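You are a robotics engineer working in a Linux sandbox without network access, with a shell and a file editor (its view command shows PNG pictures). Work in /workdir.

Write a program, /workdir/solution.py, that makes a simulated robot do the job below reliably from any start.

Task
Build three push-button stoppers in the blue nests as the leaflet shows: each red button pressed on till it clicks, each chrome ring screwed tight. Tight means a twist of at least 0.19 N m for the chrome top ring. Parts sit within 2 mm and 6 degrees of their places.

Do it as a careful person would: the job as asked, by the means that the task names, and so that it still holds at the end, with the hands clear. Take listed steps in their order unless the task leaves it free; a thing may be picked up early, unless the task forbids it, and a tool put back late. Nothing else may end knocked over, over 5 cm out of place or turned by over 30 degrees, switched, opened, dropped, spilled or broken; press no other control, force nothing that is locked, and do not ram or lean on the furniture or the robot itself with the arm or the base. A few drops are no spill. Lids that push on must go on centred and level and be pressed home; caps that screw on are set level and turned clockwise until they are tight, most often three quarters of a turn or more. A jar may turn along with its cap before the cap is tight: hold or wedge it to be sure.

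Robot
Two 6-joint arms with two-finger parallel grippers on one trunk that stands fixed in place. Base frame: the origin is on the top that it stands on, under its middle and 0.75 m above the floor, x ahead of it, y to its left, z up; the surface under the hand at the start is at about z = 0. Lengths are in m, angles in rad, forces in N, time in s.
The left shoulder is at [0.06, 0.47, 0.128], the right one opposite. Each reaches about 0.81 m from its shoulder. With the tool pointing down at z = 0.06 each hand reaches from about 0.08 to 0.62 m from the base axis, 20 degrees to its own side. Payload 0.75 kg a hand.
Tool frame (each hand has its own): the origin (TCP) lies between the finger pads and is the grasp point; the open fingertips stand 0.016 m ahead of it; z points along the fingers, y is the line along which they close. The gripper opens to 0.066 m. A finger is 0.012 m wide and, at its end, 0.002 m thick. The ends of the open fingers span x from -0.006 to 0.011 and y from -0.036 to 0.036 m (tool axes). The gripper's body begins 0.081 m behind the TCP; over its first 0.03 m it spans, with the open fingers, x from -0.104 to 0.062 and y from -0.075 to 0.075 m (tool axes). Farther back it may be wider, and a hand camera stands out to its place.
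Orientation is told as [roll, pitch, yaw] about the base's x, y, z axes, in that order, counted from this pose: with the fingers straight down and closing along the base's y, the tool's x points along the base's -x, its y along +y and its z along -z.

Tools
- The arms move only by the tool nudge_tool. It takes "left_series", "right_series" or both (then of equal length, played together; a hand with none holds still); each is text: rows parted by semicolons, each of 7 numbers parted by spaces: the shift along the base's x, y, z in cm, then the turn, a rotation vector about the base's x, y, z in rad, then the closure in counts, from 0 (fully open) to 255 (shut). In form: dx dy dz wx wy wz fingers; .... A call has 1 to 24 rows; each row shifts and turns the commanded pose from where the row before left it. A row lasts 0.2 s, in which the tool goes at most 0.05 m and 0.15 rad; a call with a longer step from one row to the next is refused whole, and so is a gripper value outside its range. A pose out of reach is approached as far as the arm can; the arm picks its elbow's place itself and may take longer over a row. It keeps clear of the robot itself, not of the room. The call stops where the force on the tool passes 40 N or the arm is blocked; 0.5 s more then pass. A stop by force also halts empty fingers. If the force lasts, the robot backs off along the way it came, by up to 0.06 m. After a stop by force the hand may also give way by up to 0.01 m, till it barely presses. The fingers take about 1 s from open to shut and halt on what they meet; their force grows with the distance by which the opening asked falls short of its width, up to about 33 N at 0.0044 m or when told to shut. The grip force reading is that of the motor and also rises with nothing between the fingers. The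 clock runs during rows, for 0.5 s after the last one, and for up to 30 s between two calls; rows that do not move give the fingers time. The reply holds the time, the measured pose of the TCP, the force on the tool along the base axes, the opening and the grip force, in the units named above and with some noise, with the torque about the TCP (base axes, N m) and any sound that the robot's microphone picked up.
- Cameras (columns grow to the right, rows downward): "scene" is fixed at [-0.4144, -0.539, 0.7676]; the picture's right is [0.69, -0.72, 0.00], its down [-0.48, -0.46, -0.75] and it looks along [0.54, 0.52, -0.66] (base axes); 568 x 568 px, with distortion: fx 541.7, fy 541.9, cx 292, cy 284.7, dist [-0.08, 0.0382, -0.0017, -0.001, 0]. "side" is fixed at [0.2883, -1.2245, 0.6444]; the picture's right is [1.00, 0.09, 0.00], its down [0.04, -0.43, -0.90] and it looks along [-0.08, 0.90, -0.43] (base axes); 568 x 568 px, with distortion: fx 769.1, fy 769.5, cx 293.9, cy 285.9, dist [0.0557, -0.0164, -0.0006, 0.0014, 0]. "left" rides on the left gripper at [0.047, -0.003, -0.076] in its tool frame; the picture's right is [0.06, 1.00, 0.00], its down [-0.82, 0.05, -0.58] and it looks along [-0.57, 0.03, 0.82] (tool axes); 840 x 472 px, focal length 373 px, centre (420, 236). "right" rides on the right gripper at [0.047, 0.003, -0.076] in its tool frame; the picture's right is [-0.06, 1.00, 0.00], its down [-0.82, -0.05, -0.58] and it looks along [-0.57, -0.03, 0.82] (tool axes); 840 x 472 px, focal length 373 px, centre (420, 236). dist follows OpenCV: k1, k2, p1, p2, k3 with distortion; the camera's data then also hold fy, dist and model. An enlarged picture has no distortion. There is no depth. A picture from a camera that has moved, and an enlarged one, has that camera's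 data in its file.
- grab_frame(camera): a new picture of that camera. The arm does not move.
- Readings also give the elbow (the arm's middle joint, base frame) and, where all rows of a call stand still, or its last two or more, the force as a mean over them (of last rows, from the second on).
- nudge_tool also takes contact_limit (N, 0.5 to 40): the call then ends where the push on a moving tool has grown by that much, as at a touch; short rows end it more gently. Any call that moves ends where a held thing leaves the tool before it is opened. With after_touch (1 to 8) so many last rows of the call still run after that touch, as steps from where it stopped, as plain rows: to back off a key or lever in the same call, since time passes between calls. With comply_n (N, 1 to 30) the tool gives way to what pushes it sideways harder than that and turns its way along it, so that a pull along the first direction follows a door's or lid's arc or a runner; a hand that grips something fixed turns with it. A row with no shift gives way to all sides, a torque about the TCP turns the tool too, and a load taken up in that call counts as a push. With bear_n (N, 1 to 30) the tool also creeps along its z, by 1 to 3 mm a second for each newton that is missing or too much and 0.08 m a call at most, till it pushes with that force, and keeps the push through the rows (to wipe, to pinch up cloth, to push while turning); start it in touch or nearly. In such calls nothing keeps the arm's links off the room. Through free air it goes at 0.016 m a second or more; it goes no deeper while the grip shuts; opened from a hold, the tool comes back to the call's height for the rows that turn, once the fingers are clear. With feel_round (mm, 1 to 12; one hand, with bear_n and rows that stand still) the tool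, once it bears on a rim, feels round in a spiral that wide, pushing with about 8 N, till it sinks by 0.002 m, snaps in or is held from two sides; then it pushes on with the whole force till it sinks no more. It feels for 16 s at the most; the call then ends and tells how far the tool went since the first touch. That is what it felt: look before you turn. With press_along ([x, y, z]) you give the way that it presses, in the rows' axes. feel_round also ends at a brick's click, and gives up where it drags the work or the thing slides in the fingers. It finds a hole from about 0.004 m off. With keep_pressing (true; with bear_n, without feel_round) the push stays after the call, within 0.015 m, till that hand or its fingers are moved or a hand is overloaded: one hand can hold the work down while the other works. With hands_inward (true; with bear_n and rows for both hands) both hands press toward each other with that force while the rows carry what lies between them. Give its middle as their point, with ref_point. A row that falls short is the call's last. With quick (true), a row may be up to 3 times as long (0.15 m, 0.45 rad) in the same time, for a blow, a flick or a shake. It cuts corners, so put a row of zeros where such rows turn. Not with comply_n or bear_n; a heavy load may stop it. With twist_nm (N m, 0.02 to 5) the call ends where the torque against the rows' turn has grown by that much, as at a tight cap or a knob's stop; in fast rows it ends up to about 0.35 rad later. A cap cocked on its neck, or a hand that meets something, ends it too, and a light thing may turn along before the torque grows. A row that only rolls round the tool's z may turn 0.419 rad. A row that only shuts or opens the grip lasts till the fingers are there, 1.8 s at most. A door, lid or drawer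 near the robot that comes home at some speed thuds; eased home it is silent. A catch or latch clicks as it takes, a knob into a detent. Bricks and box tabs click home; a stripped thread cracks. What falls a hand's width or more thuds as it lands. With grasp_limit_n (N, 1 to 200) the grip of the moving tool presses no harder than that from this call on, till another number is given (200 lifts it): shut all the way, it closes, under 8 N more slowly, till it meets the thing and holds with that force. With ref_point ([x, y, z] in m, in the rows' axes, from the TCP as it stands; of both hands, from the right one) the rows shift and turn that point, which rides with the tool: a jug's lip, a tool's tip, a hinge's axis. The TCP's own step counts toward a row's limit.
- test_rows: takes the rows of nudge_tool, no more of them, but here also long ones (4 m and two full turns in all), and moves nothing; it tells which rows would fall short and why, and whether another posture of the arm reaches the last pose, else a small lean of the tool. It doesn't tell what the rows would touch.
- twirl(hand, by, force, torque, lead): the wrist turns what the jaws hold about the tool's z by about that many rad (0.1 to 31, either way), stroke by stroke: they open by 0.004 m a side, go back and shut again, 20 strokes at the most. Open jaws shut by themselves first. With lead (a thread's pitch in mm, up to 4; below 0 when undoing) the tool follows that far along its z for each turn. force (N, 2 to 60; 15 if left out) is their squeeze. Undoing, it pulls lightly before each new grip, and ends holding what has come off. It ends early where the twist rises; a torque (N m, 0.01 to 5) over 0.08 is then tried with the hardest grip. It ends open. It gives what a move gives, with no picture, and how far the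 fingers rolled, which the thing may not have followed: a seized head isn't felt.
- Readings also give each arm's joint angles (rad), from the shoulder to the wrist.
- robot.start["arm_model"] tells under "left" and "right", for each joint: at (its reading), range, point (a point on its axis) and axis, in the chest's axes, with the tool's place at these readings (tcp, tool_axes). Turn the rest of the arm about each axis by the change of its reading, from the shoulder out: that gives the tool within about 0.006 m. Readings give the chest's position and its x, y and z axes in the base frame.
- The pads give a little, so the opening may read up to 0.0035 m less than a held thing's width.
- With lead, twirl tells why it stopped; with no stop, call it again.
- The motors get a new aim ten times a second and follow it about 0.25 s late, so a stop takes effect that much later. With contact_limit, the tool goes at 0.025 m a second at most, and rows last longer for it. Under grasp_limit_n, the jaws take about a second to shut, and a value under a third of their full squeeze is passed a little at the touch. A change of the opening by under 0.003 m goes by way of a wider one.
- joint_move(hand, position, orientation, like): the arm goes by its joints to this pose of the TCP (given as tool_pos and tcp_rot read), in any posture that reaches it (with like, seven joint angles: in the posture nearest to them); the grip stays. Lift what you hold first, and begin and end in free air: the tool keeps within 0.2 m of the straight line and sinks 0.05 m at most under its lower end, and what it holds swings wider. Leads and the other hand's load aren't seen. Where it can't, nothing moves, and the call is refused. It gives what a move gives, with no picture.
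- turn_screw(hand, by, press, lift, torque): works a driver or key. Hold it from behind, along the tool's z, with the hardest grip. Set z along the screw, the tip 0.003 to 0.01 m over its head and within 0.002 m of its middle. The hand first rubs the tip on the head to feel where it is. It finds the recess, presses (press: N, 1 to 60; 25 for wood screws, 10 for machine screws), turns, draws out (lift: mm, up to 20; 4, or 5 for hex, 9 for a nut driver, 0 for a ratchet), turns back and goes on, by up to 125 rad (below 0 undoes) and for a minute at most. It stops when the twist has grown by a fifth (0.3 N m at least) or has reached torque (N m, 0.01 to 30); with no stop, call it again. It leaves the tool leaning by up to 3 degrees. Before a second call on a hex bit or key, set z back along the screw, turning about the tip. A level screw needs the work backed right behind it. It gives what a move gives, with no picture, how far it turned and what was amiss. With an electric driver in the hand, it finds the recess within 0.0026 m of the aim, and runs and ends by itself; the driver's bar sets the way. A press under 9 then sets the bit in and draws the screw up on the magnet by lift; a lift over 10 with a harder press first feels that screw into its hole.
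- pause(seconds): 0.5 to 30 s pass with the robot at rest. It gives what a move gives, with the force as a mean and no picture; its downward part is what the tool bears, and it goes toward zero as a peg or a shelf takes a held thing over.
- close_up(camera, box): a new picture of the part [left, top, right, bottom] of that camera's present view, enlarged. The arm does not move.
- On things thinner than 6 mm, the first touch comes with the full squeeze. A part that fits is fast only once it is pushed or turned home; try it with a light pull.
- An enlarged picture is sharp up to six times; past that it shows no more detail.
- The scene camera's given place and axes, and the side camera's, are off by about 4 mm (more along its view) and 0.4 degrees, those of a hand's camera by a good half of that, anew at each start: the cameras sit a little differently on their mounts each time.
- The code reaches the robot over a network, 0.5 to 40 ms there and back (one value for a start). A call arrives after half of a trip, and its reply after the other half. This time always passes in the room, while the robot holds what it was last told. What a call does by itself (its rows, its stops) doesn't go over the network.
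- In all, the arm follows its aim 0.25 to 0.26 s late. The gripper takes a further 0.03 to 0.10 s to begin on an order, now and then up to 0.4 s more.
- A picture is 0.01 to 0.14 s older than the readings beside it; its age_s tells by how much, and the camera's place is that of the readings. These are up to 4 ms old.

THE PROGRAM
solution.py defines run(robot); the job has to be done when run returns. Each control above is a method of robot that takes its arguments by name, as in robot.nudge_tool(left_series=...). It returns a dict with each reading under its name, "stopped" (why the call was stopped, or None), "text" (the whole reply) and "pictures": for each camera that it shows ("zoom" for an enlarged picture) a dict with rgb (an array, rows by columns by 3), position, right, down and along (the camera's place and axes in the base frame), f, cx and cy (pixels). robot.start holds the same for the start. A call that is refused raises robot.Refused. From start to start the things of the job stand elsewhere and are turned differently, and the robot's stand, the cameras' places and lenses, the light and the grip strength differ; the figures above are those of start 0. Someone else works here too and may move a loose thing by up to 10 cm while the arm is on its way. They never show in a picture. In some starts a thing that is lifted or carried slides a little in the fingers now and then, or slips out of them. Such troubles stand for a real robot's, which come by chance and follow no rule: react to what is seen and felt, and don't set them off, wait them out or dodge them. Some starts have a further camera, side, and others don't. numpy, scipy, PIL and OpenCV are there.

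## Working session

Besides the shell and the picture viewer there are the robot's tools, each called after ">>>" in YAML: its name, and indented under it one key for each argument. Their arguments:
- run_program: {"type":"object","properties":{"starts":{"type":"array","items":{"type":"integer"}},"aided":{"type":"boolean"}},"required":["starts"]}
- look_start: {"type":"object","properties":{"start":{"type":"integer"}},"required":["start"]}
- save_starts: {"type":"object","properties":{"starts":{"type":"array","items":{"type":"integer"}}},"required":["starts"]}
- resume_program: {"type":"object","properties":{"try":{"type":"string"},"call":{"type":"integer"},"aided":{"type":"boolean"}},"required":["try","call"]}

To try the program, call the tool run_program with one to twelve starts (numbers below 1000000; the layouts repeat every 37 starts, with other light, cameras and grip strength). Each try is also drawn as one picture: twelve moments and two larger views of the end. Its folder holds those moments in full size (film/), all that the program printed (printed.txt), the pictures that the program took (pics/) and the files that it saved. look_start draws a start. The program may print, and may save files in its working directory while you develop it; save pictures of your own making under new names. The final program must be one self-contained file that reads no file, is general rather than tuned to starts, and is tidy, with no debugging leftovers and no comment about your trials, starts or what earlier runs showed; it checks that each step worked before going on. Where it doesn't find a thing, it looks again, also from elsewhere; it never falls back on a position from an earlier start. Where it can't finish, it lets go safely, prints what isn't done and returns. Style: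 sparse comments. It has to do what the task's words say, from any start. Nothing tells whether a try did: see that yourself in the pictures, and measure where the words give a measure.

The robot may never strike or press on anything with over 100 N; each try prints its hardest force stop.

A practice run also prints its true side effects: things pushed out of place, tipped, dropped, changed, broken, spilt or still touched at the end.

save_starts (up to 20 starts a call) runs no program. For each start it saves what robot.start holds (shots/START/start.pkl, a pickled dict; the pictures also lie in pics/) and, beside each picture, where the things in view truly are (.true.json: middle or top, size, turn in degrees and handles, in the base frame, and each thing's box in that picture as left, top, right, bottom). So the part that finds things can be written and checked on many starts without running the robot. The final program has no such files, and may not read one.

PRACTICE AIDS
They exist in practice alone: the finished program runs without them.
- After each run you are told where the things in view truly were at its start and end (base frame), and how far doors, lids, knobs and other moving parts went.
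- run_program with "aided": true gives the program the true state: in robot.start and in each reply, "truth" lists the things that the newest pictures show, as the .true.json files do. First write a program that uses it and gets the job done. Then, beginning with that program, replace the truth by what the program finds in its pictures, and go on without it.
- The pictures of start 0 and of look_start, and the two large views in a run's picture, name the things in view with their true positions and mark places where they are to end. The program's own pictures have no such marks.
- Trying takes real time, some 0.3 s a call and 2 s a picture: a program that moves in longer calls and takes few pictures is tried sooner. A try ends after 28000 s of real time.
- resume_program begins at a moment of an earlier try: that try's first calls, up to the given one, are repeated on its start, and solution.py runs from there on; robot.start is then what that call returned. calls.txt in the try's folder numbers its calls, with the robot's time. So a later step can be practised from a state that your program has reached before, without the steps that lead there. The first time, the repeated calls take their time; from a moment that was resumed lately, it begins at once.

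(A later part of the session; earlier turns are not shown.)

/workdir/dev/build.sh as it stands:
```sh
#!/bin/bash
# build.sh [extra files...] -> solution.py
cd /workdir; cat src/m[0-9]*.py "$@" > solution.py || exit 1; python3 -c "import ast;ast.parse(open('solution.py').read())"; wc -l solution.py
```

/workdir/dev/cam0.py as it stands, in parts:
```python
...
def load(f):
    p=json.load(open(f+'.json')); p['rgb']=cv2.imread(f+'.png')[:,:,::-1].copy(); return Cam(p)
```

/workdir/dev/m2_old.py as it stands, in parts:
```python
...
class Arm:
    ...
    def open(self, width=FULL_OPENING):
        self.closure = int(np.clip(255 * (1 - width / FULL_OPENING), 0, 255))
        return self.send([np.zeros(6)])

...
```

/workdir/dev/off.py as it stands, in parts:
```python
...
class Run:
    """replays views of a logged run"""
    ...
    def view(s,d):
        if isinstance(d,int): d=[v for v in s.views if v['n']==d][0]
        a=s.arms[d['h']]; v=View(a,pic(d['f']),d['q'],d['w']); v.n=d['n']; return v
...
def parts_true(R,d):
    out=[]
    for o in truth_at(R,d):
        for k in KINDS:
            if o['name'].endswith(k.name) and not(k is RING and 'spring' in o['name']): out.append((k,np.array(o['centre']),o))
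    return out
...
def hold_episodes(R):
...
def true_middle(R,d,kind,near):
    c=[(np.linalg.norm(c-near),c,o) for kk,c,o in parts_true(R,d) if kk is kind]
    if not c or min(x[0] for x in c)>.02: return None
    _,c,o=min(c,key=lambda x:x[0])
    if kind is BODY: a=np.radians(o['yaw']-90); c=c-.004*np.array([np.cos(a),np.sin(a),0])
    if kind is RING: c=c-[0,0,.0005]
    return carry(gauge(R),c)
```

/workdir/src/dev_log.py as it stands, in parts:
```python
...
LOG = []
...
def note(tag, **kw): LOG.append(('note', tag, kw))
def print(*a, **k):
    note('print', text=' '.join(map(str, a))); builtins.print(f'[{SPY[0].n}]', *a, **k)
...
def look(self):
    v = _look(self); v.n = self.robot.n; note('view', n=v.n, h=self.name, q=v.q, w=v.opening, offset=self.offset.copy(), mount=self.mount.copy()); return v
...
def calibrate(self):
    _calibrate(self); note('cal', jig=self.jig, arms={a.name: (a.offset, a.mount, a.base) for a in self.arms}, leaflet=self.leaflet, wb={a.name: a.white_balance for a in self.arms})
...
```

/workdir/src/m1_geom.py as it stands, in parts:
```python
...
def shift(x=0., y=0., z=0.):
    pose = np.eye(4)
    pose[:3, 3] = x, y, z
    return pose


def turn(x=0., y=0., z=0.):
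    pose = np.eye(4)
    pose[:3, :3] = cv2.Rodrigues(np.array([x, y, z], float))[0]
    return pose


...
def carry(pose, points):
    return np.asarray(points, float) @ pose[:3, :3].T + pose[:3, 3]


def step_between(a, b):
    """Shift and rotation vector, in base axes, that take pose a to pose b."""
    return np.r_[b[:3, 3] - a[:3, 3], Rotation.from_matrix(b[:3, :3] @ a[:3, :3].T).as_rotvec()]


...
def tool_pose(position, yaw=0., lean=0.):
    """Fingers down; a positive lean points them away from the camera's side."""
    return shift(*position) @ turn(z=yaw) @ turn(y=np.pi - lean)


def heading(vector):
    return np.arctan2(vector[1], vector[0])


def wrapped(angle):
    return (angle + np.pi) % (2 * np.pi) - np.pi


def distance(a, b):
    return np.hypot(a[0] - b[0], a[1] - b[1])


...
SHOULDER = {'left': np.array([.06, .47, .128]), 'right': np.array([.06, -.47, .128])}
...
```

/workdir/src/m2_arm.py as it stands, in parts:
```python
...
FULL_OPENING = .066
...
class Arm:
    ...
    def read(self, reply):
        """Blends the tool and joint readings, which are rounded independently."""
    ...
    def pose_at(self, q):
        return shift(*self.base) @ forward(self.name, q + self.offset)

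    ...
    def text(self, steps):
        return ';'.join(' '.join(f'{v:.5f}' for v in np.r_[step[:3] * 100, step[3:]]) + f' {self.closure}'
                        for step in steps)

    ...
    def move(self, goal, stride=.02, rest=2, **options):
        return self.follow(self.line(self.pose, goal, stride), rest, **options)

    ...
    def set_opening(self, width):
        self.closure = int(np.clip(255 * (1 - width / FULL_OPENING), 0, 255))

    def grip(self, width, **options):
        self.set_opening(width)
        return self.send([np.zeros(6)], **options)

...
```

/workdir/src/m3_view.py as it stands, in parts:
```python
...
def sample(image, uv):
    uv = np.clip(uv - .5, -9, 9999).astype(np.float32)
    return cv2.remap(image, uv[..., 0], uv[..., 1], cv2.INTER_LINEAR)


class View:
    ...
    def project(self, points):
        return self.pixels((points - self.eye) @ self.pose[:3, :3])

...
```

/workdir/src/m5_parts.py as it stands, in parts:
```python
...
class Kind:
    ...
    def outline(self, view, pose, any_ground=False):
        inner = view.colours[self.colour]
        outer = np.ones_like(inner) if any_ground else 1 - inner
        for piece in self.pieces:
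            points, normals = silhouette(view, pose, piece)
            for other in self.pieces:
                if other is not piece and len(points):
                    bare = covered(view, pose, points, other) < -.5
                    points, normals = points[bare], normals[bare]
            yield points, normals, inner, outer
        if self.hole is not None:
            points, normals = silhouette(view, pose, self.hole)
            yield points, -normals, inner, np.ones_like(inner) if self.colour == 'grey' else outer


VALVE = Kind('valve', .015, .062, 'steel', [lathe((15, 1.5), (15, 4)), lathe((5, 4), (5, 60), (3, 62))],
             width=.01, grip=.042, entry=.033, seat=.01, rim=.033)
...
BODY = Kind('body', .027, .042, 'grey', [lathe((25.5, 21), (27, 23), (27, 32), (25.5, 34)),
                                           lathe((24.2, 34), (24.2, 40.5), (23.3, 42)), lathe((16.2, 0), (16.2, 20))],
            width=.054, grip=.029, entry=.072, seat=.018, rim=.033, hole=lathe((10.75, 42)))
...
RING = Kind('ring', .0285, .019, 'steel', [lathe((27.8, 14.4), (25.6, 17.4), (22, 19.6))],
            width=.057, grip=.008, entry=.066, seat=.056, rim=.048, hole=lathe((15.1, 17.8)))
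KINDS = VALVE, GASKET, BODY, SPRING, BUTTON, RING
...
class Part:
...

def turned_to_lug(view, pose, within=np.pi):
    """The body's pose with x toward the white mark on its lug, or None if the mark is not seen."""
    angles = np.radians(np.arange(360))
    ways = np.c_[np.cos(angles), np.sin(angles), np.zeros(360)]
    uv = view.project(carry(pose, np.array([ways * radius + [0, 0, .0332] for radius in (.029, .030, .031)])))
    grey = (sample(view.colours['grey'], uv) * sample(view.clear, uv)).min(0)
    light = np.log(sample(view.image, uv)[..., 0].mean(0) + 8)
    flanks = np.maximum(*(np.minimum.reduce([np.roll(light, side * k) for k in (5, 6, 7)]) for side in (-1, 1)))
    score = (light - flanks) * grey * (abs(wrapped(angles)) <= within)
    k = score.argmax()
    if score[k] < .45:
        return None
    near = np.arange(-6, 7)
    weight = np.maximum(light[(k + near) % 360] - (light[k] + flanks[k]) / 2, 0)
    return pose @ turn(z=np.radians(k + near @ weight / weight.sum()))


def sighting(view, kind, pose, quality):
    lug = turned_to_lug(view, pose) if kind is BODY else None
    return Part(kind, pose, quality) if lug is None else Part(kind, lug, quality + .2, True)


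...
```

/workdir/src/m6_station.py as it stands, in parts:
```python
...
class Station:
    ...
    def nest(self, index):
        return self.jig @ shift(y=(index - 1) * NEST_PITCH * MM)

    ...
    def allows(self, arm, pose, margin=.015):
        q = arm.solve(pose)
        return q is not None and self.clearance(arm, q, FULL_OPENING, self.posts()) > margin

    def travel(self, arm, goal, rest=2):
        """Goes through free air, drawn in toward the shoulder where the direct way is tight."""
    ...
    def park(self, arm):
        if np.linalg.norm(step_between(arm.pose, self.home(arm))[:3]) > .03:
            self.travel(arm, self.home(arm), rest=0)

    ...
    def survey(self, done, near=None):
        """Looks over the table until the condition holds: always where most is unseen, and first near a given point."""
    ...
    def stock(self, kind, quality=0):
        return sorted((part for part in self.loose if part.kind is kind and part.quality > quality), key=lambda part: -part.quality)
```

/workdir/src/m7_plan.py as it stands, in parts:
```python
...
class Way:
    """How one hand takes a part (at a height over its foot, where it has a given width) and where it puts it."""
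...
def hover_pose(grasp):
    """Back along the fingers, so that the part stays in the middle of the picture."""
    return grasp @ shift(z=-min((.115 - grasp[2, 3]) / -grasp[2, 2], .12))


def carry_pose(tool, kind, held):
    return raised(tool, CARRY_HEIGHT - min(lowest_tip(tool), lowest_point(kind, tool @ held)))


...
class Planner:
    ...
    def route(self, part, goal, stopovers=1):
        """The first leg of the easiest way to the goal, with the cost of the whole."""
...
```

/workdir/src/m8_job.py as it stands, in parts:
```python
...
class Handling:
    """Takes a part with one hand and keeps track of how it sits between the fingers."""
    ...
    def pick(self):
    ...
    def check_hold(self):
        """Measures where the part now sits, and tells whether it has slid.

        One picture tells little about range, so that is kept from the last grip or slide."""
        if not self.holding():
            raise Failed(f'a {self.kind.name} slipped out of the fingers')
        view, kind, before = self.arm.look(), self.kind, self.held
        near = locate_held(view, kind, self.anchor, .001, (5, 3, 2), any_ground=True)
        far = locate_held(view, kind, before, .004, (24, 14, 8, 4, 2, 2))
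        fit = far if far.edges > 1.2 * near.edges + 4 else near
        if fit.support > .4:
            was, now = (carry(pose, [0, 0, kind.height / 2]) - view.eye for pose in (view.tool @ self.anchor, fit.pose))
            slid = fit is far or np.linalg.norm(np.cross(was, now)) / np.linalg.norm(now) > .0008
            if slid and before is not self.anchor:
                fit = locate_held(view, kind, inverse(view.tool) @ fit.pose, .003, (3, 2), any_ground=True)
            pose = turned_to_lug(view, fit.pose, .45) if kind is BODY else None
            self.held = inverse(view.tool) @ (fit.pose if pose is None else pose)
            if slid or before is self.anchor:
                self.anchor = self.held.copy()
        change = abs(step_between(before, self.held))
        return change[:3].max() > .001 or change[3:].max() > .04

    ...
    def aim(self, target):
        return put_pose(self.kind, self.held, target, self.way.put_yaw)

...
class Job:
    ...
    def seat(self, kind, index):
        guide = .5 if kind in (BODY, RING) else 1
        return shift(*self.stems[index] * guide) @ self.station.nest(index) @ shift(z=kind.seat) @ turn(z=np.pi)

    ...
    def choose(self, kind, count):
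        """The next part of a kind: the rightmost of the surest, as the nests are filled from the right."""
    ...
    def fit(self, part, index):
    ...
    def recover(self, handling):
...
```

View /workdir/v/m.png

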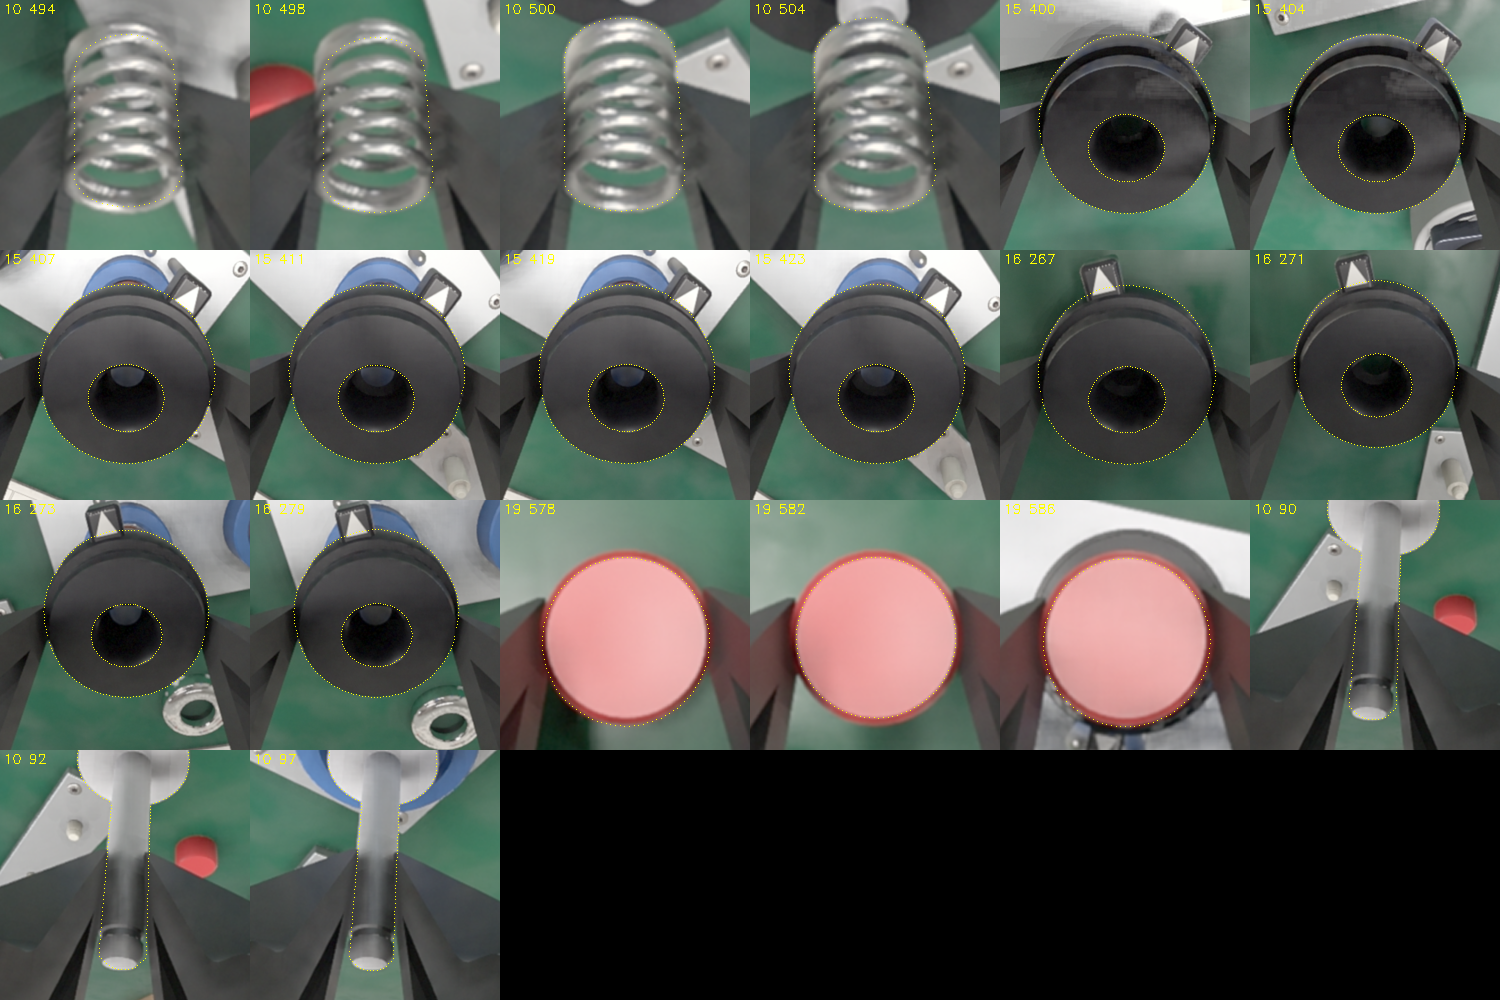

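```bash
cd /workdir/dev; cat > p5.py <<'E'
# replays check_hold on logged pictures and compares with the truth
from off import *
import collections
np.set_printoptions(precision=1,suppress=True,linewidth=200)
D=collections.defaultdict(list); only=sys.argv[2].split(',') if len(sys.argv)>2 else None
for r in sorted(glob.glob('/workdir/runs/'+sys.argv[1]+'*')):
    R=Run(os.path.basename(r))
    for e in hold_episodes(R):
        k=e['kind']
        if only and k.name not in only: continue
        mid=[0,0,k.height/2]; arm=R.arms[e['arm']]; arm.width=.02
        H=Handling(R.S,Part(k,np.eye(4)),Way(0,arm,grip=e['grip'],width=k.width)); H.held=H.anchor=e['holds'][0]['tags']['hold']['before'].copy(); lug=[]
        for d in e['holds']:
            arm.look=lambda:R.view(d); H.check_hold(); tool=arm.pose_at(d['q']); P=tool@H.held
            if k is BODY:
                c=min([(np.linalg.norm(c-P[:3,3]),o['yaw']) for kk,c,o in parts_true(R,d) if kk is k],default=(1,0))
                if c[0]<.04: lug.append(np.degrees(wrapped(heading(P[:,0])-np.radians(c[1]-90))))
        m=true_middle(R,d,k,carry(P,mid))
        if m is None: continue
        E=(carry(P,mid)-m)*1e3; D[k.name].append([np.hypot(*E[:2]),E[2],abs(np.array(lug+[0])).max()])
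        if D[k.name][-1][0]>1.9 or abs(E[2])>2.5 or D[k.name][-1][2]>3: print(R.name[4:],d['n'],k.name,e['lean'],E,np.array(lug))
for k,v in D.items(): v=np.array(v); print(k,len(v),np.percentile(v[:,0],[50,90,100]),np.percentile(v[:,1],[0,50,100]),np.percentile(v[:,2],[50,90,100]))
E
cd ..; python3 - <<'E'
p='src/m5_parts.py'; s=open(p).read()
s=s.replace("""        outer = np.ones_like(inner) if any_ground else 1 - inner
""","""        outer = np.ones_like(inner) if any_ground and self.colour in ('steel', 'grey') else 1 - inner
""")
a=s.index("def turned_to_lug"); b=s.index("def sighting")
s=s[:a]+'''def turned_to_lug(view, pose, doubt=9):
    """The body's pose with x toward the white mark on its lug, or None if the mark is not seen."""
    angles = np.radians(np.arange(360))
    ways = np.c_[np.cos(angles), np.sin(angles), np.zeros(360)]
    uv = view.project(carry(pose, np.array([ways * radius + [0, 0, .0332] for radius in (.029, .030, .031, .033)])))
    grey = (sample(view.colours['grey'], uv[:3]) * sample(view.clear, uv[:3])).min(0)
    red = sample(view.image, uv)[..., 0] + 8
    light, tip = np.log(red[:3].mean(0)), np.log(red[3])
    flanks = np.max([np.min([np.roll(ring, side * k) for k in steps], axis=0)
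                     for ring, steps in ((light, (5, 6, 7)), (tip, (3, 4, 5))) for side in (-1, 1)], axis=0)
    score = (light - flanks) * grey * np.exp(-.5 * (wrapped(angles) / doubt) ** 2)
    k = score.argmax()
    if score[k] < .45:
        return None
    near = np.arange(-6, 7)
    weight = np.maximum(light[(k + near) % 360] - (light[k] + flanks[k]) / 2, 0)
    return pose @ turn(z=np.radians(k + near @ weight / weight.sum()))


'''+s[b:]
open(p,'w').write(s)
p='src/m8_job.py'; s=open(p).read()
s=s.replace("turned_to_lug(view, fit.pose, .45)","turned_to_lug(view, fit.pose, .3)")
open(p,'w').write(s)
E
cd dev; python3 p5.py 018 spring,button,gasket & python3 p5.py 018 body > /tmp/b.txt; wait; cat /tmp/b.txt
```

```text
start13 503 spring -0.5 [ 1.  -0.3 -5.6] []
gasket 36 [0.6 0.9 1.4] [-1.6  0.5  1.3] [0. 0. 0.]
spring 35 [0.7 1.1 1.2] [-5.6 -0.2  1.8] [0. 0. 0.]
button 23 [0.5 0.9 1.2] [-1.1  0.   0.9] [0. 0. 0.]
body 36 [0.4 1.  1.4] [-1.2  0.4  1.1] [0.6 1.1 1.8]
```

```bash
cd /workdir; cat > src/dev_drop.py <<'E'


# ---- fault injection: opens the fingers after so many moving rows
DROP = {}
_send = Arm.send
def send(self, steps, **options):
    left = DROP.get(self.name)
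    if left is None or self.closure != 255 or not any(abs(s).max() > 0 for s in steps): return _send(self, steps, **options)
    moving = sum(abs(s).max() > 0 for s in steps)
    if moving <= left:
        DROP[self.name] -= moving; return _send(self, steps, **options)
    del DROP[self.name]
    rows = self.text(steps[:left]) + ';' if left else ''
    self.set_opening(self.width + .007); rows += self.text(steps[left:left + 3]); self.closure = 255
    self.read(self.robot.nudge_tool(**{self.name + '_series': ';'.join(rows.split(';')[-24:])}))
    reply = dict(_send(self, [np.zeros(6)])); reply['stopped'] = 'injected slip'; note('injected', at=self.pose[:3, 3])
    return reply
Arm.send = send
E
cat > src/t_drop.py <<'E'

def true_parts(kind):
    for l in LOG[::-1]:
        if l[0] == 'grab_frame': return [o for o in l[2].get('truth') or [] if o['name'].endswith(kind.name) and not (kind is RING and 'spring' in o['name'])]
def run(robot):
    job = Job(robot); S = job.station; S.calibrate()
    S.survey(lambda: all(len(S.stock(kind, .55)) >= 3 for kind in KINDS))
    rng = np.random.default_rng(int(abs(robot.start['left_tool_pos'][0] + 3 * robot.start['right_tool_pos'][1]) * 1e6))
    try: job.fit(job.choose(VALVE, 3), 1)
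    except Failed as t: print(t)
    todo = [p for k in KINDS for p in S.stock(k, .55)[:3]]; rng.shuffle(todo)
    for part in todo[:14]:
        kind = part.kind
        if part not in S.loose: continue
        way = job.planner.route(part, job.seat(kind, int(rng.choice([0, 2]))))
        if way.arm is None: continue
        h = Handling(S, part, way); arm = way.arm; others = [p.middle for p in S.stock(kind, .5) if p is not part] + [S.nest(1)[:3, 3]] * (kind is VALVE)
        try: h.pick()
        except Failed as t:
            job.recover(h); continue
        goal = carry_pose(h.aim(way.target), kind, h.held); rows = np.linalg.norm(step_between(arm.pose, goal)[:3]) / .036
        DROP[arm.name] = int(rng.uniform(0, rows))
        try: S.travel(arm, goal)
        except Failed: pass
        DROP.clear(); arm.grip(FULL_OPENING); at = arm.pose[:3, 3]; arm.move(hover_pose(arm.pose)); arm.look()
        new = lambda: [o for o in true_parts(kind) if all(distance(o['centre'], m) > .012 for m in others) and distance(o['centre'], at) < .2]
        found = new()
        if not found: S.park(arm); robot.grab_frame(camera='scene'); found = new()
        if not found: note('fell', kind=kind.name, thing=None, at=at); continue
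        o = min(found, key=lambda o: distance(o['centre'], at)); c = np.array(o['centre']); note('fell', kind=kind.name, thing=o, at=at)
        bearing = heading(c - SHOULDER[arm.name]); n = 0
        for yaw, lean, back in ((0, 0, .11), (1.5, 0, .11), (-1.5, .25, .11), (0, .5, .2), (3, 0, .11), (.7, .5, .11)):
            pose = tool_pose(c * [1, 1, 0], bearing + yaw, lean) @ shift(z=-back / np.cos(lean))
            if n < 4 and S.allows(arm, pose, .01):
                S.travel(arm, pose); arm.look(); note('fallen', kind=kind.name, thing=o); n += 1
        S.loose.append(Part(BODY if kind is VALVE else kind, shift(c[0], c[1], .02 * (kind is VALVE)), .45))
E
dev/build.sh src/t_drop.py src/dev_log.py src/dev_drop.py; python3 - <<'E'
import json,glob
print(json.load(open(sorted(glob.glob('/workdir/shots/18/**/*.true.json',recursive=True))[0])).__repr__()[:900])
E
```

```text
1655 solution.py
{'time_s': 0.0, 'things': [{'name': 'white stopper valve', 'centre': [0.218, 0.474, 0.031], 'size': [0.03, 0.03, 0.062], 'yaw': -128.0, 'tilt': 0, 'foot_top_z': [0.0, 0.062]}, {'name': 'orange valve gasket', 'centre': [0.365, 0.37, 0.036], 'size': [0.029, 0.028, 0.004], 'yaw': -90.0, 'tilt': 0, 'foot_top_z': [0.034, 0.038], 'box': [587, 28, 638, 80]}, {'name': 'black stopper body', 'centre': [0.437, 0.212, 0.021], 'size': [0.054, 0.062, 0.042], 'yaw': -123.0, 'tilt': 0, 'foot_top_z': [0.0, 0.042], 'box': [330, 103, 402, 182]}, {'name': 'small steel spring', 'centre': [0.164, -0.237, 0.011], 'size': [0.017, 0.017, 0.022], 'yaw': 46.0, 'tilt': 0, 'foot_top_z': [0.0, 0.022]}, {'name': 'white stopper valve', 'centre': [0.435, 0.384, 0.031], 'size': [0.03, 0.03, 0.062], 'yaw': 160.0, 'tilt': 0, 'foot_top_z': [0.0, 0.062], 'box': [565, 127, 619, 180]}, {'name': 'orange valve gasket', 'centre':
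```

```bash
cd /workdir; ls; wc -l src/*.py; cat dev/build.sh; cat src/t_drop.py src/dev_drop.py
```

```text
dev
keep
pics
runs
shots
solution.py
src
start0
v
    18 src/dev_drop.py
    69 src/dev_log.py
    18 src/dev_state.py
   109 src/m1_geom.py
   141 src/m2_arm.py
   168 src/m3_view.py
   118 src/m4_jig.py
   190 src/m5_parts.py
   280 src/m6_station.py
   179 src/m7_plan.py
   347 src/m8_job.py
   142 src/t_asm.py
    20 src/t_data.py
    36 src/t_drop.py
    26 src/t_pos.py
    21 src/t_step.py
    33 src/t_tight.py
  1915 total
#!/bin/bash
# build.sh [extra files...] -> solution.py
cd /workdir; cat src/m[0-9]*.py "$@" > solution.py || exit 1; python3 -c "import ast;ast.parse(open('solution.py').read())"; wc -l solution.py

def true_parts(kind):
    for l in LOG[::-1]:
        if l[0] == 'grab_frame': return [o for o in l[2].get('truth') or [] if o['name'].endswith(kind.name) and not (kind is RING and 'spring' in o['name'])]
def run(robot):
    job = Job(robot); S = job.station; S.calibrate()
    S.survey(lambda: all(len(S.stock(kind, .55)) >= 3 for kind in KINDS))
    rng = np.random.default_rng(int(abs(robot.start['left_tool_pos'][0] + 3 * robot.start['right_tool_pos'][1]) * 1e6))
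    try: job.fit(job.choose(VALVE, 3), 1)
    except Failed as t: print(t)
    todo = [p for k in KINDS for p in S.stock(k, .55)[:3]]; rng.shuffle(todo)
    for part in todo[:14]:
        kind = part.kind
        if part not in S.loose: continue
        way = job.planner.route(part, job.seat(kind, int(rng.choice([0, 2]))))
        if way.arm is None: continue
        h = Handling(S, part, way); arm = way.arm; others = [p.middle for p in S.stock(kind, .5) if p is not part] + [S.nest(1)[:3, 3]] * (kind is VALVE)
        try: h.pick()
        except Failed as t:
            job.recover(h); continue
        goal = carry_pose(h.aim(way.target), kind, h.held); rows = np.linalg.norm(step_between(arm.pose, goal)[:3]) / .036
        DROP[arm.name] = int(rng.uniform(0, rows))
        try: S.travel(arm, goal)
        except Failed: pass
        DROP.clear(); arm.grip(FULL_OPENING); at = arm.pose[:3, 3]; arm.move(hover_pose(arm.pose)); arm.look()
        new = lambda: [o for o in true_parts(kind) if all(distance(o['centre'], m) > .012 for m in others) and distance(o['centre'], at) < .2]
        found = new()
        if not found: S.park(arm); robot.grab_frame(camera='scene'); found = new()
        if not found: note('fell', kind=kind.name, thing=None, at=at); continue
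        o = min(found, key=lambda o: distance(o['centre'], at)); c = np.array(o['centre']); note('fell', kind=kind.name, thing=o, at=at)
        bearing = heading(c - SHOULDER[arm.name]); n = 0
        for yaw, lean, back in ((0, 0, .11), (1.5, 0, .11), (-1.5, .25, .11), (0, .5, .2), (3, 0, .11), (.7, .5, .11)):
            pose = tool_pose(c * [1, 1, 0], bearing + yaw, lean) @ shift(z=-back / np.cos(lean))
            if n < 4 and S.allows(arm, pose, .01):
                S.travel(arm, pose); arm.look(); note('fallen', kind=kind.name, thing=o); n += 1
        S.loose.append(Part(BODY if kind is VALVE else kind, shift(c[0], c[1], .02 * (kind is VALVE)), .45))


# ---- fault injection: opens the fingers after so many moving rows
DROP = {}
_send = Arm.send
def send(self, steps, **options):
    left = DROP.get(self.name)
    if left is None or self.closure != 255 or not any(abs(s).max() > 0 for s in steps): return _send(self, steps, **options)
    moving = sum(abs(s).max() > 0 for s in steps)
    if moving <= left:
        DROP[self.name] -= moving; return _send(self, steps, **options)
    del DROP[self.name]
    rows = self.text(steps[:left]) + ';' if left else ''
    self.set_opening(self.width + .007); rows += self.text(steps[left:left + 3]); self.closure = 255
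    self.read(self.robot.nudge_tool(**{self.name + '_series': ';'.join(rows.split(';')[-24:])}))
    reply = dict(_send(self, [np.zeros(6)])); reply['stopped'] = 'injected slip'; note('injected', at=self.pose[:3, 3])
    return reply
Arm.send = send
```

```bash
cd /workdir; cat src/m1_geom.py src/m2_arm.py src/m3_view.py
```

```text
"""Builds three push-button stoppers in the blue nests, in the order of the leaflet."""
from dataclasses import dataclass, field, replace

import cv2
import numpy as np
from scipy.optimize import least_squares
from scipy.spatial.transform import Rotation

MM = 1e-3


class Failed(Exception):
    """A step did not work out."""


# ---------------------------------------------------------------- geometry

def shift(x=0., y=0., z=0.):
    pose = np.eye(4)
    pose[:3, 3] = x, y, z
    return pose


def turn(x=0., y=0., z=0.):
    pose = np.eye(4)
    pose[:3, :3] = cv2.Rodrigues(np.array([x, y, z], float))[0]
    return pose


def inverse(pose):
    return np.linalg.inv(pose)


def carry(pose, points):
    return np.asarray(points, float) @ pose[:3, :3].T + pose[:3, 3]


def step_between(a, b):
    """Shift and rotation vector, in base axes, that take pose a to pose b."""
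    return np.r_[b[:3, 3] - a[:3, 3], Rotation.from_matrix(b[:3, :3] @ a[:3, :3].T).as_rotvec()]


def stepped(pose, step):
    out = pose.copy()
    out[:3, :3] = turn(*step[3:])[:3, :3] @ pose[:3, :3]
    out[:3, 3] += step[:3]
    return out


def raised(pose, height):
    return shift(z=height) @ pose


def tool_pose(position, yaw=0., lean=0.):
    """Fingers down; a positive lean points them away from the camera's side."""
    return shift(*position) @ turn(z=yaw) @ turn(y=np.pi - lean)


def heading(vector):
    return np.arctan2(vector[1], vector[0])


def wrapped(angle):
    return (angle + np.pi) % (2 * np.pi) - np.pi


def distance(a, b):
    return np.hypot(a[0] - b[0], a[1] - b[1])


def ramp(x, low, high):
    return np.clip((x - low) / (high - low), 0, 1)


# ---------------------------------------------------------------- kinematics

SHOULDER = {'left': np.array([.06, .47, .128]), 'right': np.array([.06, -.47, .128])}
JOINT_SIGN = {'left': np.array([-1, 1, 1, -1, 1, -1]), 'right': np.ones(6)}
LINKS = np.array([[0, 0, 0], [.05955, 0, .3], [0, 0, .2], [0, 0, .1], [0, 0, .1048], [0, 0, .095]])
JOINT_AXIS = (2, 1, 1, 2, 1, 2)
JOINT_LOW = np.array([-2.9, -1.7, .5, -2.9, -1.7, -2.93])
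JOINT_HIGH = np.array([2.9, 1.15, 2.95, 2.9, 2.1, 2.93])


def forward(hand, q, jacobian=False):
    pose, columns = shift(*SHOULDER[hand]), []
    for angle, axis, link in zip(q, JOINT_AXIS, LINKS):
        columns.append(np.r_[pose[:3, 3], pose[:3, axis]])
        pose = pose @ turn(*np.eye(3)[axis] * angle) @ shift(*link)
    if not jacobian:
        return pose
    points, axes = np.hsplit(np.array(columns), 2)
    return pose, np.r_[np.cross(axes, pose[:3, 3] - points).T, axes.T]


def joints_for(hand, pose):
    """Elbow-up solution, or None if the wrist is out of reach."""
    upper, fore = np.linalg.norm(LINKS[1]), LINKS[2, 2] + LINKS[3, 2]
    crook = np.arctan2(LINKS[1, 0], LINKS[1, 2])
    x, y, z = carry(pose, -LINKS[4] - LINKS[5]) - SHOULDER[hand]
    cosine = (x * x + y * y + z * z - upper ** 2 - fore ** 2) / (2 * upper * fore)
    if abs(cosine) > 1:
        return None
    bend = np.arccos(cosine)
    waist = np.arctan2(y, x)
    shoulder = np.arctan2(np.hypot(x, y), z) - np.arctan2(fore * np.sin(bend), upper + fore * cosine) - crook
    wrist = (turn(z=waist) @ turn(y=shoulder + bend + crook)).T @ pose
    return np.array([waist, shoulder, bend + crook, np.arctan2(wrist[1, 2], wrist[0, 2]),
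                     np.arccos(np.clip(wrist[2, 2], -1, 1)), np.arctan2(wrist[2, 1], -wrist[2, 0])])


# ---------------------------------------------------------------- arms

FULL_OPENING = .066
FINGER_TINT = np.array([1.025, 1.02, .955])
FELT = np.array([0, 1, 1, 0, 1, 0], bool)


def joint_lag(q, slack):
    """How far the command leads each joint; slack runs from -1 to 1 across the band in which friction holds it."""
    droop = np.interp(q[1], [-.45, 0, .2, .6], [-.010, -.014, -.022, -.029])
    friction = np.array([.0025, np.clip(.015 + .011 * q[1], .010, .023), .0075, .003, .0045, .003])
    return np.array([0, droop, -.004, 0, 0, 0]) + slack * friction


class Arm:
    def __init__(self, robot, name):
        self.robot, self.name = robot, name
        self.offset, self.base = np.zeros(6), np.zeros(3)
        self.slack = np.zeros(6)
        self.closure, self.sounds = 0, ''
        self.read(robot.start)
        picture = robot.start['pictures'][name]
        self.mount = self.stated_mount = inverse(forward(name, self.q)) @ camera_pose(picture)
        grey = np.median(np.r_[picture['rgb'][260:300, 20:120], picture['rgb'][262:290, 720:820]], axis=(0, 1)) + 1
        self.white_balance = grey.mean() / grey * FINGER_TINT

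    def read(self, reply):
        """Blends the tool and joint readings, which are rounded independently."""
        value = lambda key: np.array(reply[f'{self.name}_{key}'])
        q = value('joint angles')[[0, 1, 3, 4, 5, 6]] * JOINT_SIGN[self.name]
        told = shift(*value('tool_pos'))
        told[:3, :3] = Rotation.from_euler('xyz', value('tcp_rot')).as_matrix() @ np.diag([-1, 1, -1])
        pose, jacobian = forward(self.name, q, True)
        weight = np.array([7, 7, 7, 1, 1, 1])
        self.q = q + np.linalg.lstsq(np.r_[jacobian * weight[:, None], np.eye(6)],
                                     np.r_[step_between(pose, told) * weight, np.zeros(6)], rcond=None)[0]
        self.width, self.twist = float(value('grip_width')), -value('ft_torque') @ pose[:3, 2]
        self.sounds += str(reply.get('heard', ''))
        self.force = np.array(reply.get(f'{self.name}_mean force', value('contact_force')))
        torques = -jacobian.T @ np.r_[self.force, value('ft_torque') + np.cross(self.force, .2 * pose[:3, 2])]
        self.effort = (torques + [0, .57, .1, 0, 0, 0]) / [.16, 1.63 + 1.21 * q[1], 1.5, .06, .29, .02]
        return reply

    def pose_at(self, q):
        return shift(*self.base) @ forward(self.name, q + self.offset)

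    @property
    def pose(self):
        return self.pose_at(self.q)

    def solve(self, pose):
        q = joints_for(self.name, shift(*-self.base) @ pose)
        if q is None or (q - self.offset < JOINT_LOW).any() or (q - self.offset > JOINT_HIGH).any():
            return None
        return q - self.offset

    def text(self, steps):
        return ';'.join(' '.join(f'{v:.5f}' for v in np.r_[step[:3] * 100, step[3:]]) + f' {self.closure}'
                        for step in steps)

    def send(self, steps, **options):
        before = self.q
        for first in range(0, len(steps), 24):
            series = {f'{self.name}_series': self.text(steps[first:first + 24])}
            reply = self.read(self.robot.nudge_tool(**series, **options))
            if reply['stopped']:
                break
        sliding = ((self.q - before) * np.sign(self.effort) > .0015) & (abs(self.effort) > .55)
        self.slack = np.where(FELT, np.clip(self.effort * np.where(sliding, 2, 1.1), -1, 1), self.slack)
        return reply

    def command(self, q, slack):
        return forward(self.name, q + joint_lag(q, slack))

    def follow(self, path, rest=2, **options):
        """Plays a path of joint angles, leading each joint by its droop and friction."""
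        here, aims = self.q, [self.command(self.q, self.slack)]
        for q in path:
            slack = np.where(abs(q - here) > .001, np.sign(q - here), self.slack)
            if len(aims) == 1 and abs(slack - self.slack)[1:3].max() > .4:
                aims.append(self.command(here, slack))
            aims.append(self.command(q, slack))
            here, self.slack = q, slack
        steps = []
        for a, b in zip(aims, aims[1:]):
            step = step_between(a, b)
            count = int(max(np.linalg.norm(step[:3]) / .048, np.linalg.norm(step[3:]) / .145)) + 1
            steps += [step / count] * count
        return self.send(steps + [np.zeros(6)] * rest, **options)

    def line(self, start, goal, stride):
        step = step_between(start, goal)
        count = int(max(np.linalg.norm(step[:3]) / stride, np.linalg.norm(step[3:]) / .12)) + 1
        path = [self.solve(stepped(start, step * (k + 1) / count)) for k in range(count)]
        if any(q is None for q in path):
            raise Failed(f'the {self.name} arm cannot reach that far')
        return path

    def move(self, goal, stride=.02, rest=2, **options):
        return self.follow(self.line(self.pose, goal, stride), rest, **options)

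    def steer(self, goal, point, **options):
        """One short, exact step that takes a point riding with the tool to where the goal pose puts it.

        Turning rows and reversing joints are less exact, so small errors of either sort are left alone."""
        before, pose = self.q, self.pose
        if np.linalg.norm(step_between(pose, goal)[3:]) < .014:
            goal = shift(*(carry(goal, point) - carry(pose, point)) * [.9, .9, 1]) @ pose
        target = self.line(pose, goal, 1)[-1]
        slack = np.where(abs(target - before) > np.array([1.2, 5, 6, 4, 8, 4]) * 1e-3, np.sign(target - before), self.slack)
        step = step_between(self.command(before, self.slack), self.command(target, slack))
        if np.linalg.norm(step[:3]) > .045 or np.linalg.norm(step[3:]) > .1:
            return self.move(goal, **options)
        if np.linalg.norm(step[3:]) < .011:
            step[3:] = 0
        reply = self.send([step, np.zeros(6), np.zeros(6)], **options)
        crept = np.clip(slack + (target - self.q) / (joint_lag(target, 1) - joint_lag(target, 0)), -1, 1)
        self.slack = np.where(FELT, self.slack, np.where(abs(self.q - before) > .001, np.sign(self.q - before), crept))
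        return reply

    def can_reach(self, goal):
        """Asks the robot, which also knows where the arm would meet its own body."""
        if self.solve(goal) is None:
            return False
        step = step_between(forward(self.name, self.q), forward(self.name, self.solve(goal)))
        reply = self.robot.test_rows(**{f'{self.name}_series': self.text([step])})
        return f'{self.name} hand would fall short' not in reply

    def set_opening(self, width):
        self.closure = int(np.clip(255 * (1 - width / FULL_OPENING), 0, 255))

    def grip(self, width, **options):
        self.set_opening(width)
        return self.send([np.zeros(6)], **options)

    def look(self):
        picture = self.robot.grab_frame(camera=self.name)['pictures'][self.name]
        q = joints_for(self.name, camera_pose(picture) @ inverse(self.stated_mount))
        return View(self, picture, self.q if q is None else q, self.width)


# ---------------------------------------------------------------- pictures

FINGERTIPS = np.array([[-1, 0, 16], [8.5, 0, 16]]) * MM
PAD = np.array([.002, 0, .012])


def camera_pose(picture):
    u, _, v = np.linalg.svd(np.array([picture['right'], picture['down'], picture['along']], float).T)
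    pose = shift(*picture['position'])
    pose[:3, :3] = u @ v
    return pose


def sample(image, uv):
    uv = np.clip(uv - .5, -9, 9999).astype(np.float32)
    return cv2.remap(image, uv[..., 0], uv[..., 1], cv2.INTER_LINEAR)


class View:
    """A hand camera's picture; its pose follows the arm's present calibration."""

    def __init__(self, arm, picture, q, opening):
        self.arm, self.q, self.opening, self.white_balance = arm, q, opening, arm.white_balance
        self.focal, self.centre = picture['f'], np.array([picture['cx'], picture['cy']])
        self.image = cv2.GaussianBlur((picture['rgb'] * arm.white_balance).astype(np.float32), (0, 0), .6)
        self.colours = colour_maps(self.image)
        self.update()

    def update(self):
        self.tool = self.arm.pose_at(self.q)
        self.pose = self.tool @ self.arm.mount
        self.eye = self.pose[:3, 3]
        self.clear = np.ones(self.image.shape[:2], np.float32)
        for side in (-1, 1):
            self.blank(self.clear, carry(self.tool, finger_corners(side, self.opening)), 3)

    def pixels(self, local):
        return local[..., :2] / np.maximum(local[..., 2:], .004) * self.focal + self.centre

    def project(self, points):
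        return self.pixels((points - self.eye) @ self.pose[:3, :3])

    def shows(self, points):
        return sample(self.clear, self.project(np.atleast_2d(points))[None]).min() > .5

    def blank(self, mask, points, margin=1):
        polygon = cv2.convexHull(self.project(points).astype(np.int32))
        cv2.fillConvexPoly(mask, polygon, 0)
        cv2.polylines(mask, [polygon], True, 0, 2 * margin)


def colour_maps(image):
    """Soft masks of the colours that matter; black and steel are told apart against the mat's brightness."""
    r, g, b = np.log(cv2.GaussianBlur(image, (0, 0), .7) + 8).transpose(2, 0, 1)
    maps = {'blue': ramp(b - r, .38, .73) * ramp(b - g, .05, .23),
            'mat': ramp(g - r, .05, .16) * ramp(g - b, -.02, .04),
            'red': ramp(r - g, .3, .6) * ramp(b - g, -.47, -.27),
            'orange': ramp(r - b, .65, 1.05) * ramp(g - b, .32, .52) * ramp(r - g, .15, .35)}
    green = maps['mat'] * (g - r) > .23
    level = np.percentile(g[green], 30) if green.sum() > 2000 else np.log(75)
    sharp = np.log(image[..., 1] + 8)
    texture = cv2.blur(np.hypot(cv2.Sobel(sharp, -1, 1, 0), cv2.Sobel(sharp, -1, 0, 1)) / 8, (3, 3))
    maps['grey'] = np.clip(1 - sum(maps.values()), 0, 1)
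    maps['steel'] = maps['grey'] * ramp(g - level, .15, .45)
    maps['black'] = maps['grey'] - maps['steel']
    maps['brown'] = ramp(r - b, .25, .5)
    maps['wire'] = maps['grey'] * ramp(texture, .02, .045) * ramp(cv2.dilate(g, np.ones((3, 3))) - level, -.1, .2)
    return maps


def finger_corners(side, opening):
    corners = np.array([[8.5, 0, 16], [-1, 0, 16], [8.5, 2, 16], [-18, 0, -60], [31, 0, -60], [31, 32, -60],
                        [-18, 32, -60]]) * MM
    return (corners + [0, opening / 2, 0]) * [1, side, 1]


# ---------------------------------------------------------------- fitting outlines to pictures

ROUND = np.linspace(0, 2 * np.pi, 48, endpoint=False)


def lathe(*profile, x=0, y=0):
    """Points of a round, convex piece from (radius, height) pairs in mm."""
    return np.vstack([np.c_[x + r * np.cos(ROUND), y + r * np.sin(ROUND), np.full(len(ROUND), z)]
                      for r, z in profile]) * MM


def block(xs, ys, zs):
    return np.array([[x, y, z] for x in xs for y in ys for z in zs]) * MM


def silhouette(view, pose, piece, spacing=3):
    """Evenly spaced points of a convex piece's outline, with outward normals in the picture."""
    uv = view.project(carry(pose, piece))
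    order = cv2.convexHull(uv.astype(np.float32), returnPoints=False).ravel()
    order = np.r_[order, order[0]]
    sides = np.diff(uv[order], axis=0)
    lengths = np.linalg.norm(sides, axis=1) + 1e-9
    ends = np.cumsum(lengths)
    count = int(np.clip(ends[-1] / spacing, 16, 160))
    along = (np.arange(count) + .5) * ends[-1] / count
    k = np.searchsorted(ends, along)
    back = ((ends[k] - along) / lengths[k])[:, None]
    return piece[order[k]] * back + piece[order[k + 1]] * (1 - back), sides[k, ::-1] * [1, -1] / lengths[k, None]


def covered(view, pose, points, piece):
    """How many pixels deep the points lie inside a piece's outline."""
    polygon = cv2.convexHull(view.project(carry(pose, piece)).astype(np.float32))
    return np.array([cv2.pointPolygonTest(polygon, (u, v), True) for u, v in view.project(carry(pose, points)).tolist()])


def find_edges(view, uv, normals, inner, outer, reach):
    """Offsets along the normals to the strongest edge between the two colours."""
    offsets = np.arange(-reach - 4, reach + 4.1, .5)
    line = uv[:, None] + normals[:, None] * offsets[:, None]
    colour, inner, outer = (sample(image, line) for image in (view.image, inner, outer))
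    count, rows = len(offsets) - 16, np.arange(len(uv))
    contrast = np.linalg.norm(colour[:, 9:-7] - colour[:, 7:-9], axis=2)
    gate = (inner[:, 2:2 + count] + inner[:, 4:4 + count]) * (outer[:, 12:12 + count] + outer[:, 14:14 + count]) / 4
    k = np.clip((np.sqrt(contrast) * gate).argmax(1), 1, count - 2)
    for _ in range(2):
        k = np.clip(k + np.argmax([contrast[rows, k + d] for d in (-1, 0, 1)], axis=0) - 1, 1, count - 2)
    before, peak, after = (contrast[rows, k + d] for d in (-1, 0, 1))
    fraction = np.clip(.5 * (before - after) / np.minimum(before - 2 * peak + after, -1e-6), -1, 1)
    return offsets[8 + k] + .5 * fraction, (gate[rows, k] > .4) & (peak > 2.5)


@dataclass
class Fit:
    pose: np.ndarray
    edges: int
    support: float
    information: np.ndarray


def fit_outline(view, outline, guess, spread, reaches, start=None, clear=None):
    """Moves a model until its outline lies on the picture's edges.

    The outline yields (points, normals, inner colour, outer colour). The spread is the doubt in the guess: six
    deviations along the base axes, or a matrix whose columns are the ways it may be wrong."""
    spread = np.asarray(spread, float)
    prior = np.linalg.inv(np.diag(spread ** 2) if spread.ndim == 1 else spread @ spread.T)
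    pose, clear = guess if start is None else start, view.clear if clear is None else clear
    for reach in reaches:
        found, expected = [np.zeros((0, 7))], 0
        for points, normals, inner, outer in outline(view, pose):
            if len(points):
                uv = view.project(carry(pose, points))
                offset, good = find_edges(view, uv, normals, inner, outer, reach)
                visible = sample(clear, uv[None])[0] > .9
                found.append(np.c_[points, normals, uv + normals * offset[:, None]][good & visible])
                expected += visible.sum()
        points, normals, edges = np.hsplit(np.vstack(found), [3, 5])
        for _ in range(4):
            world = carry(pose, points)
            local = (world - view.eye) @ view.pose[:3, :3]
            miss = ((edges - view.pixels(local)) * normals).sum(1)
            slope = np.c_[normals, -(normals * local[:, :2]).sum(1) / local[:, 2]] * view.focal / local[:, 2:]
            slope = slope @ view.pose[:3, :3].T
            jacobian = np.c_[slope, np.cross(world - pose[:3, 3], slope)]
            weighted = jacobian.T / (1 + (miss / max(.2 * reach, .5)) ** 2) / max(.3 * reach, 1) ** 2
            information = weighted @ jacobian
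            pose = stepped(pose, np.linalg.solve(information + prior, weighted @ miss - prior @ step_between(guess, pose)))
    close = int((abs(miss) < 1.2).sum())
    return Fit(pose, close, close / max(expected, 1), information)
```

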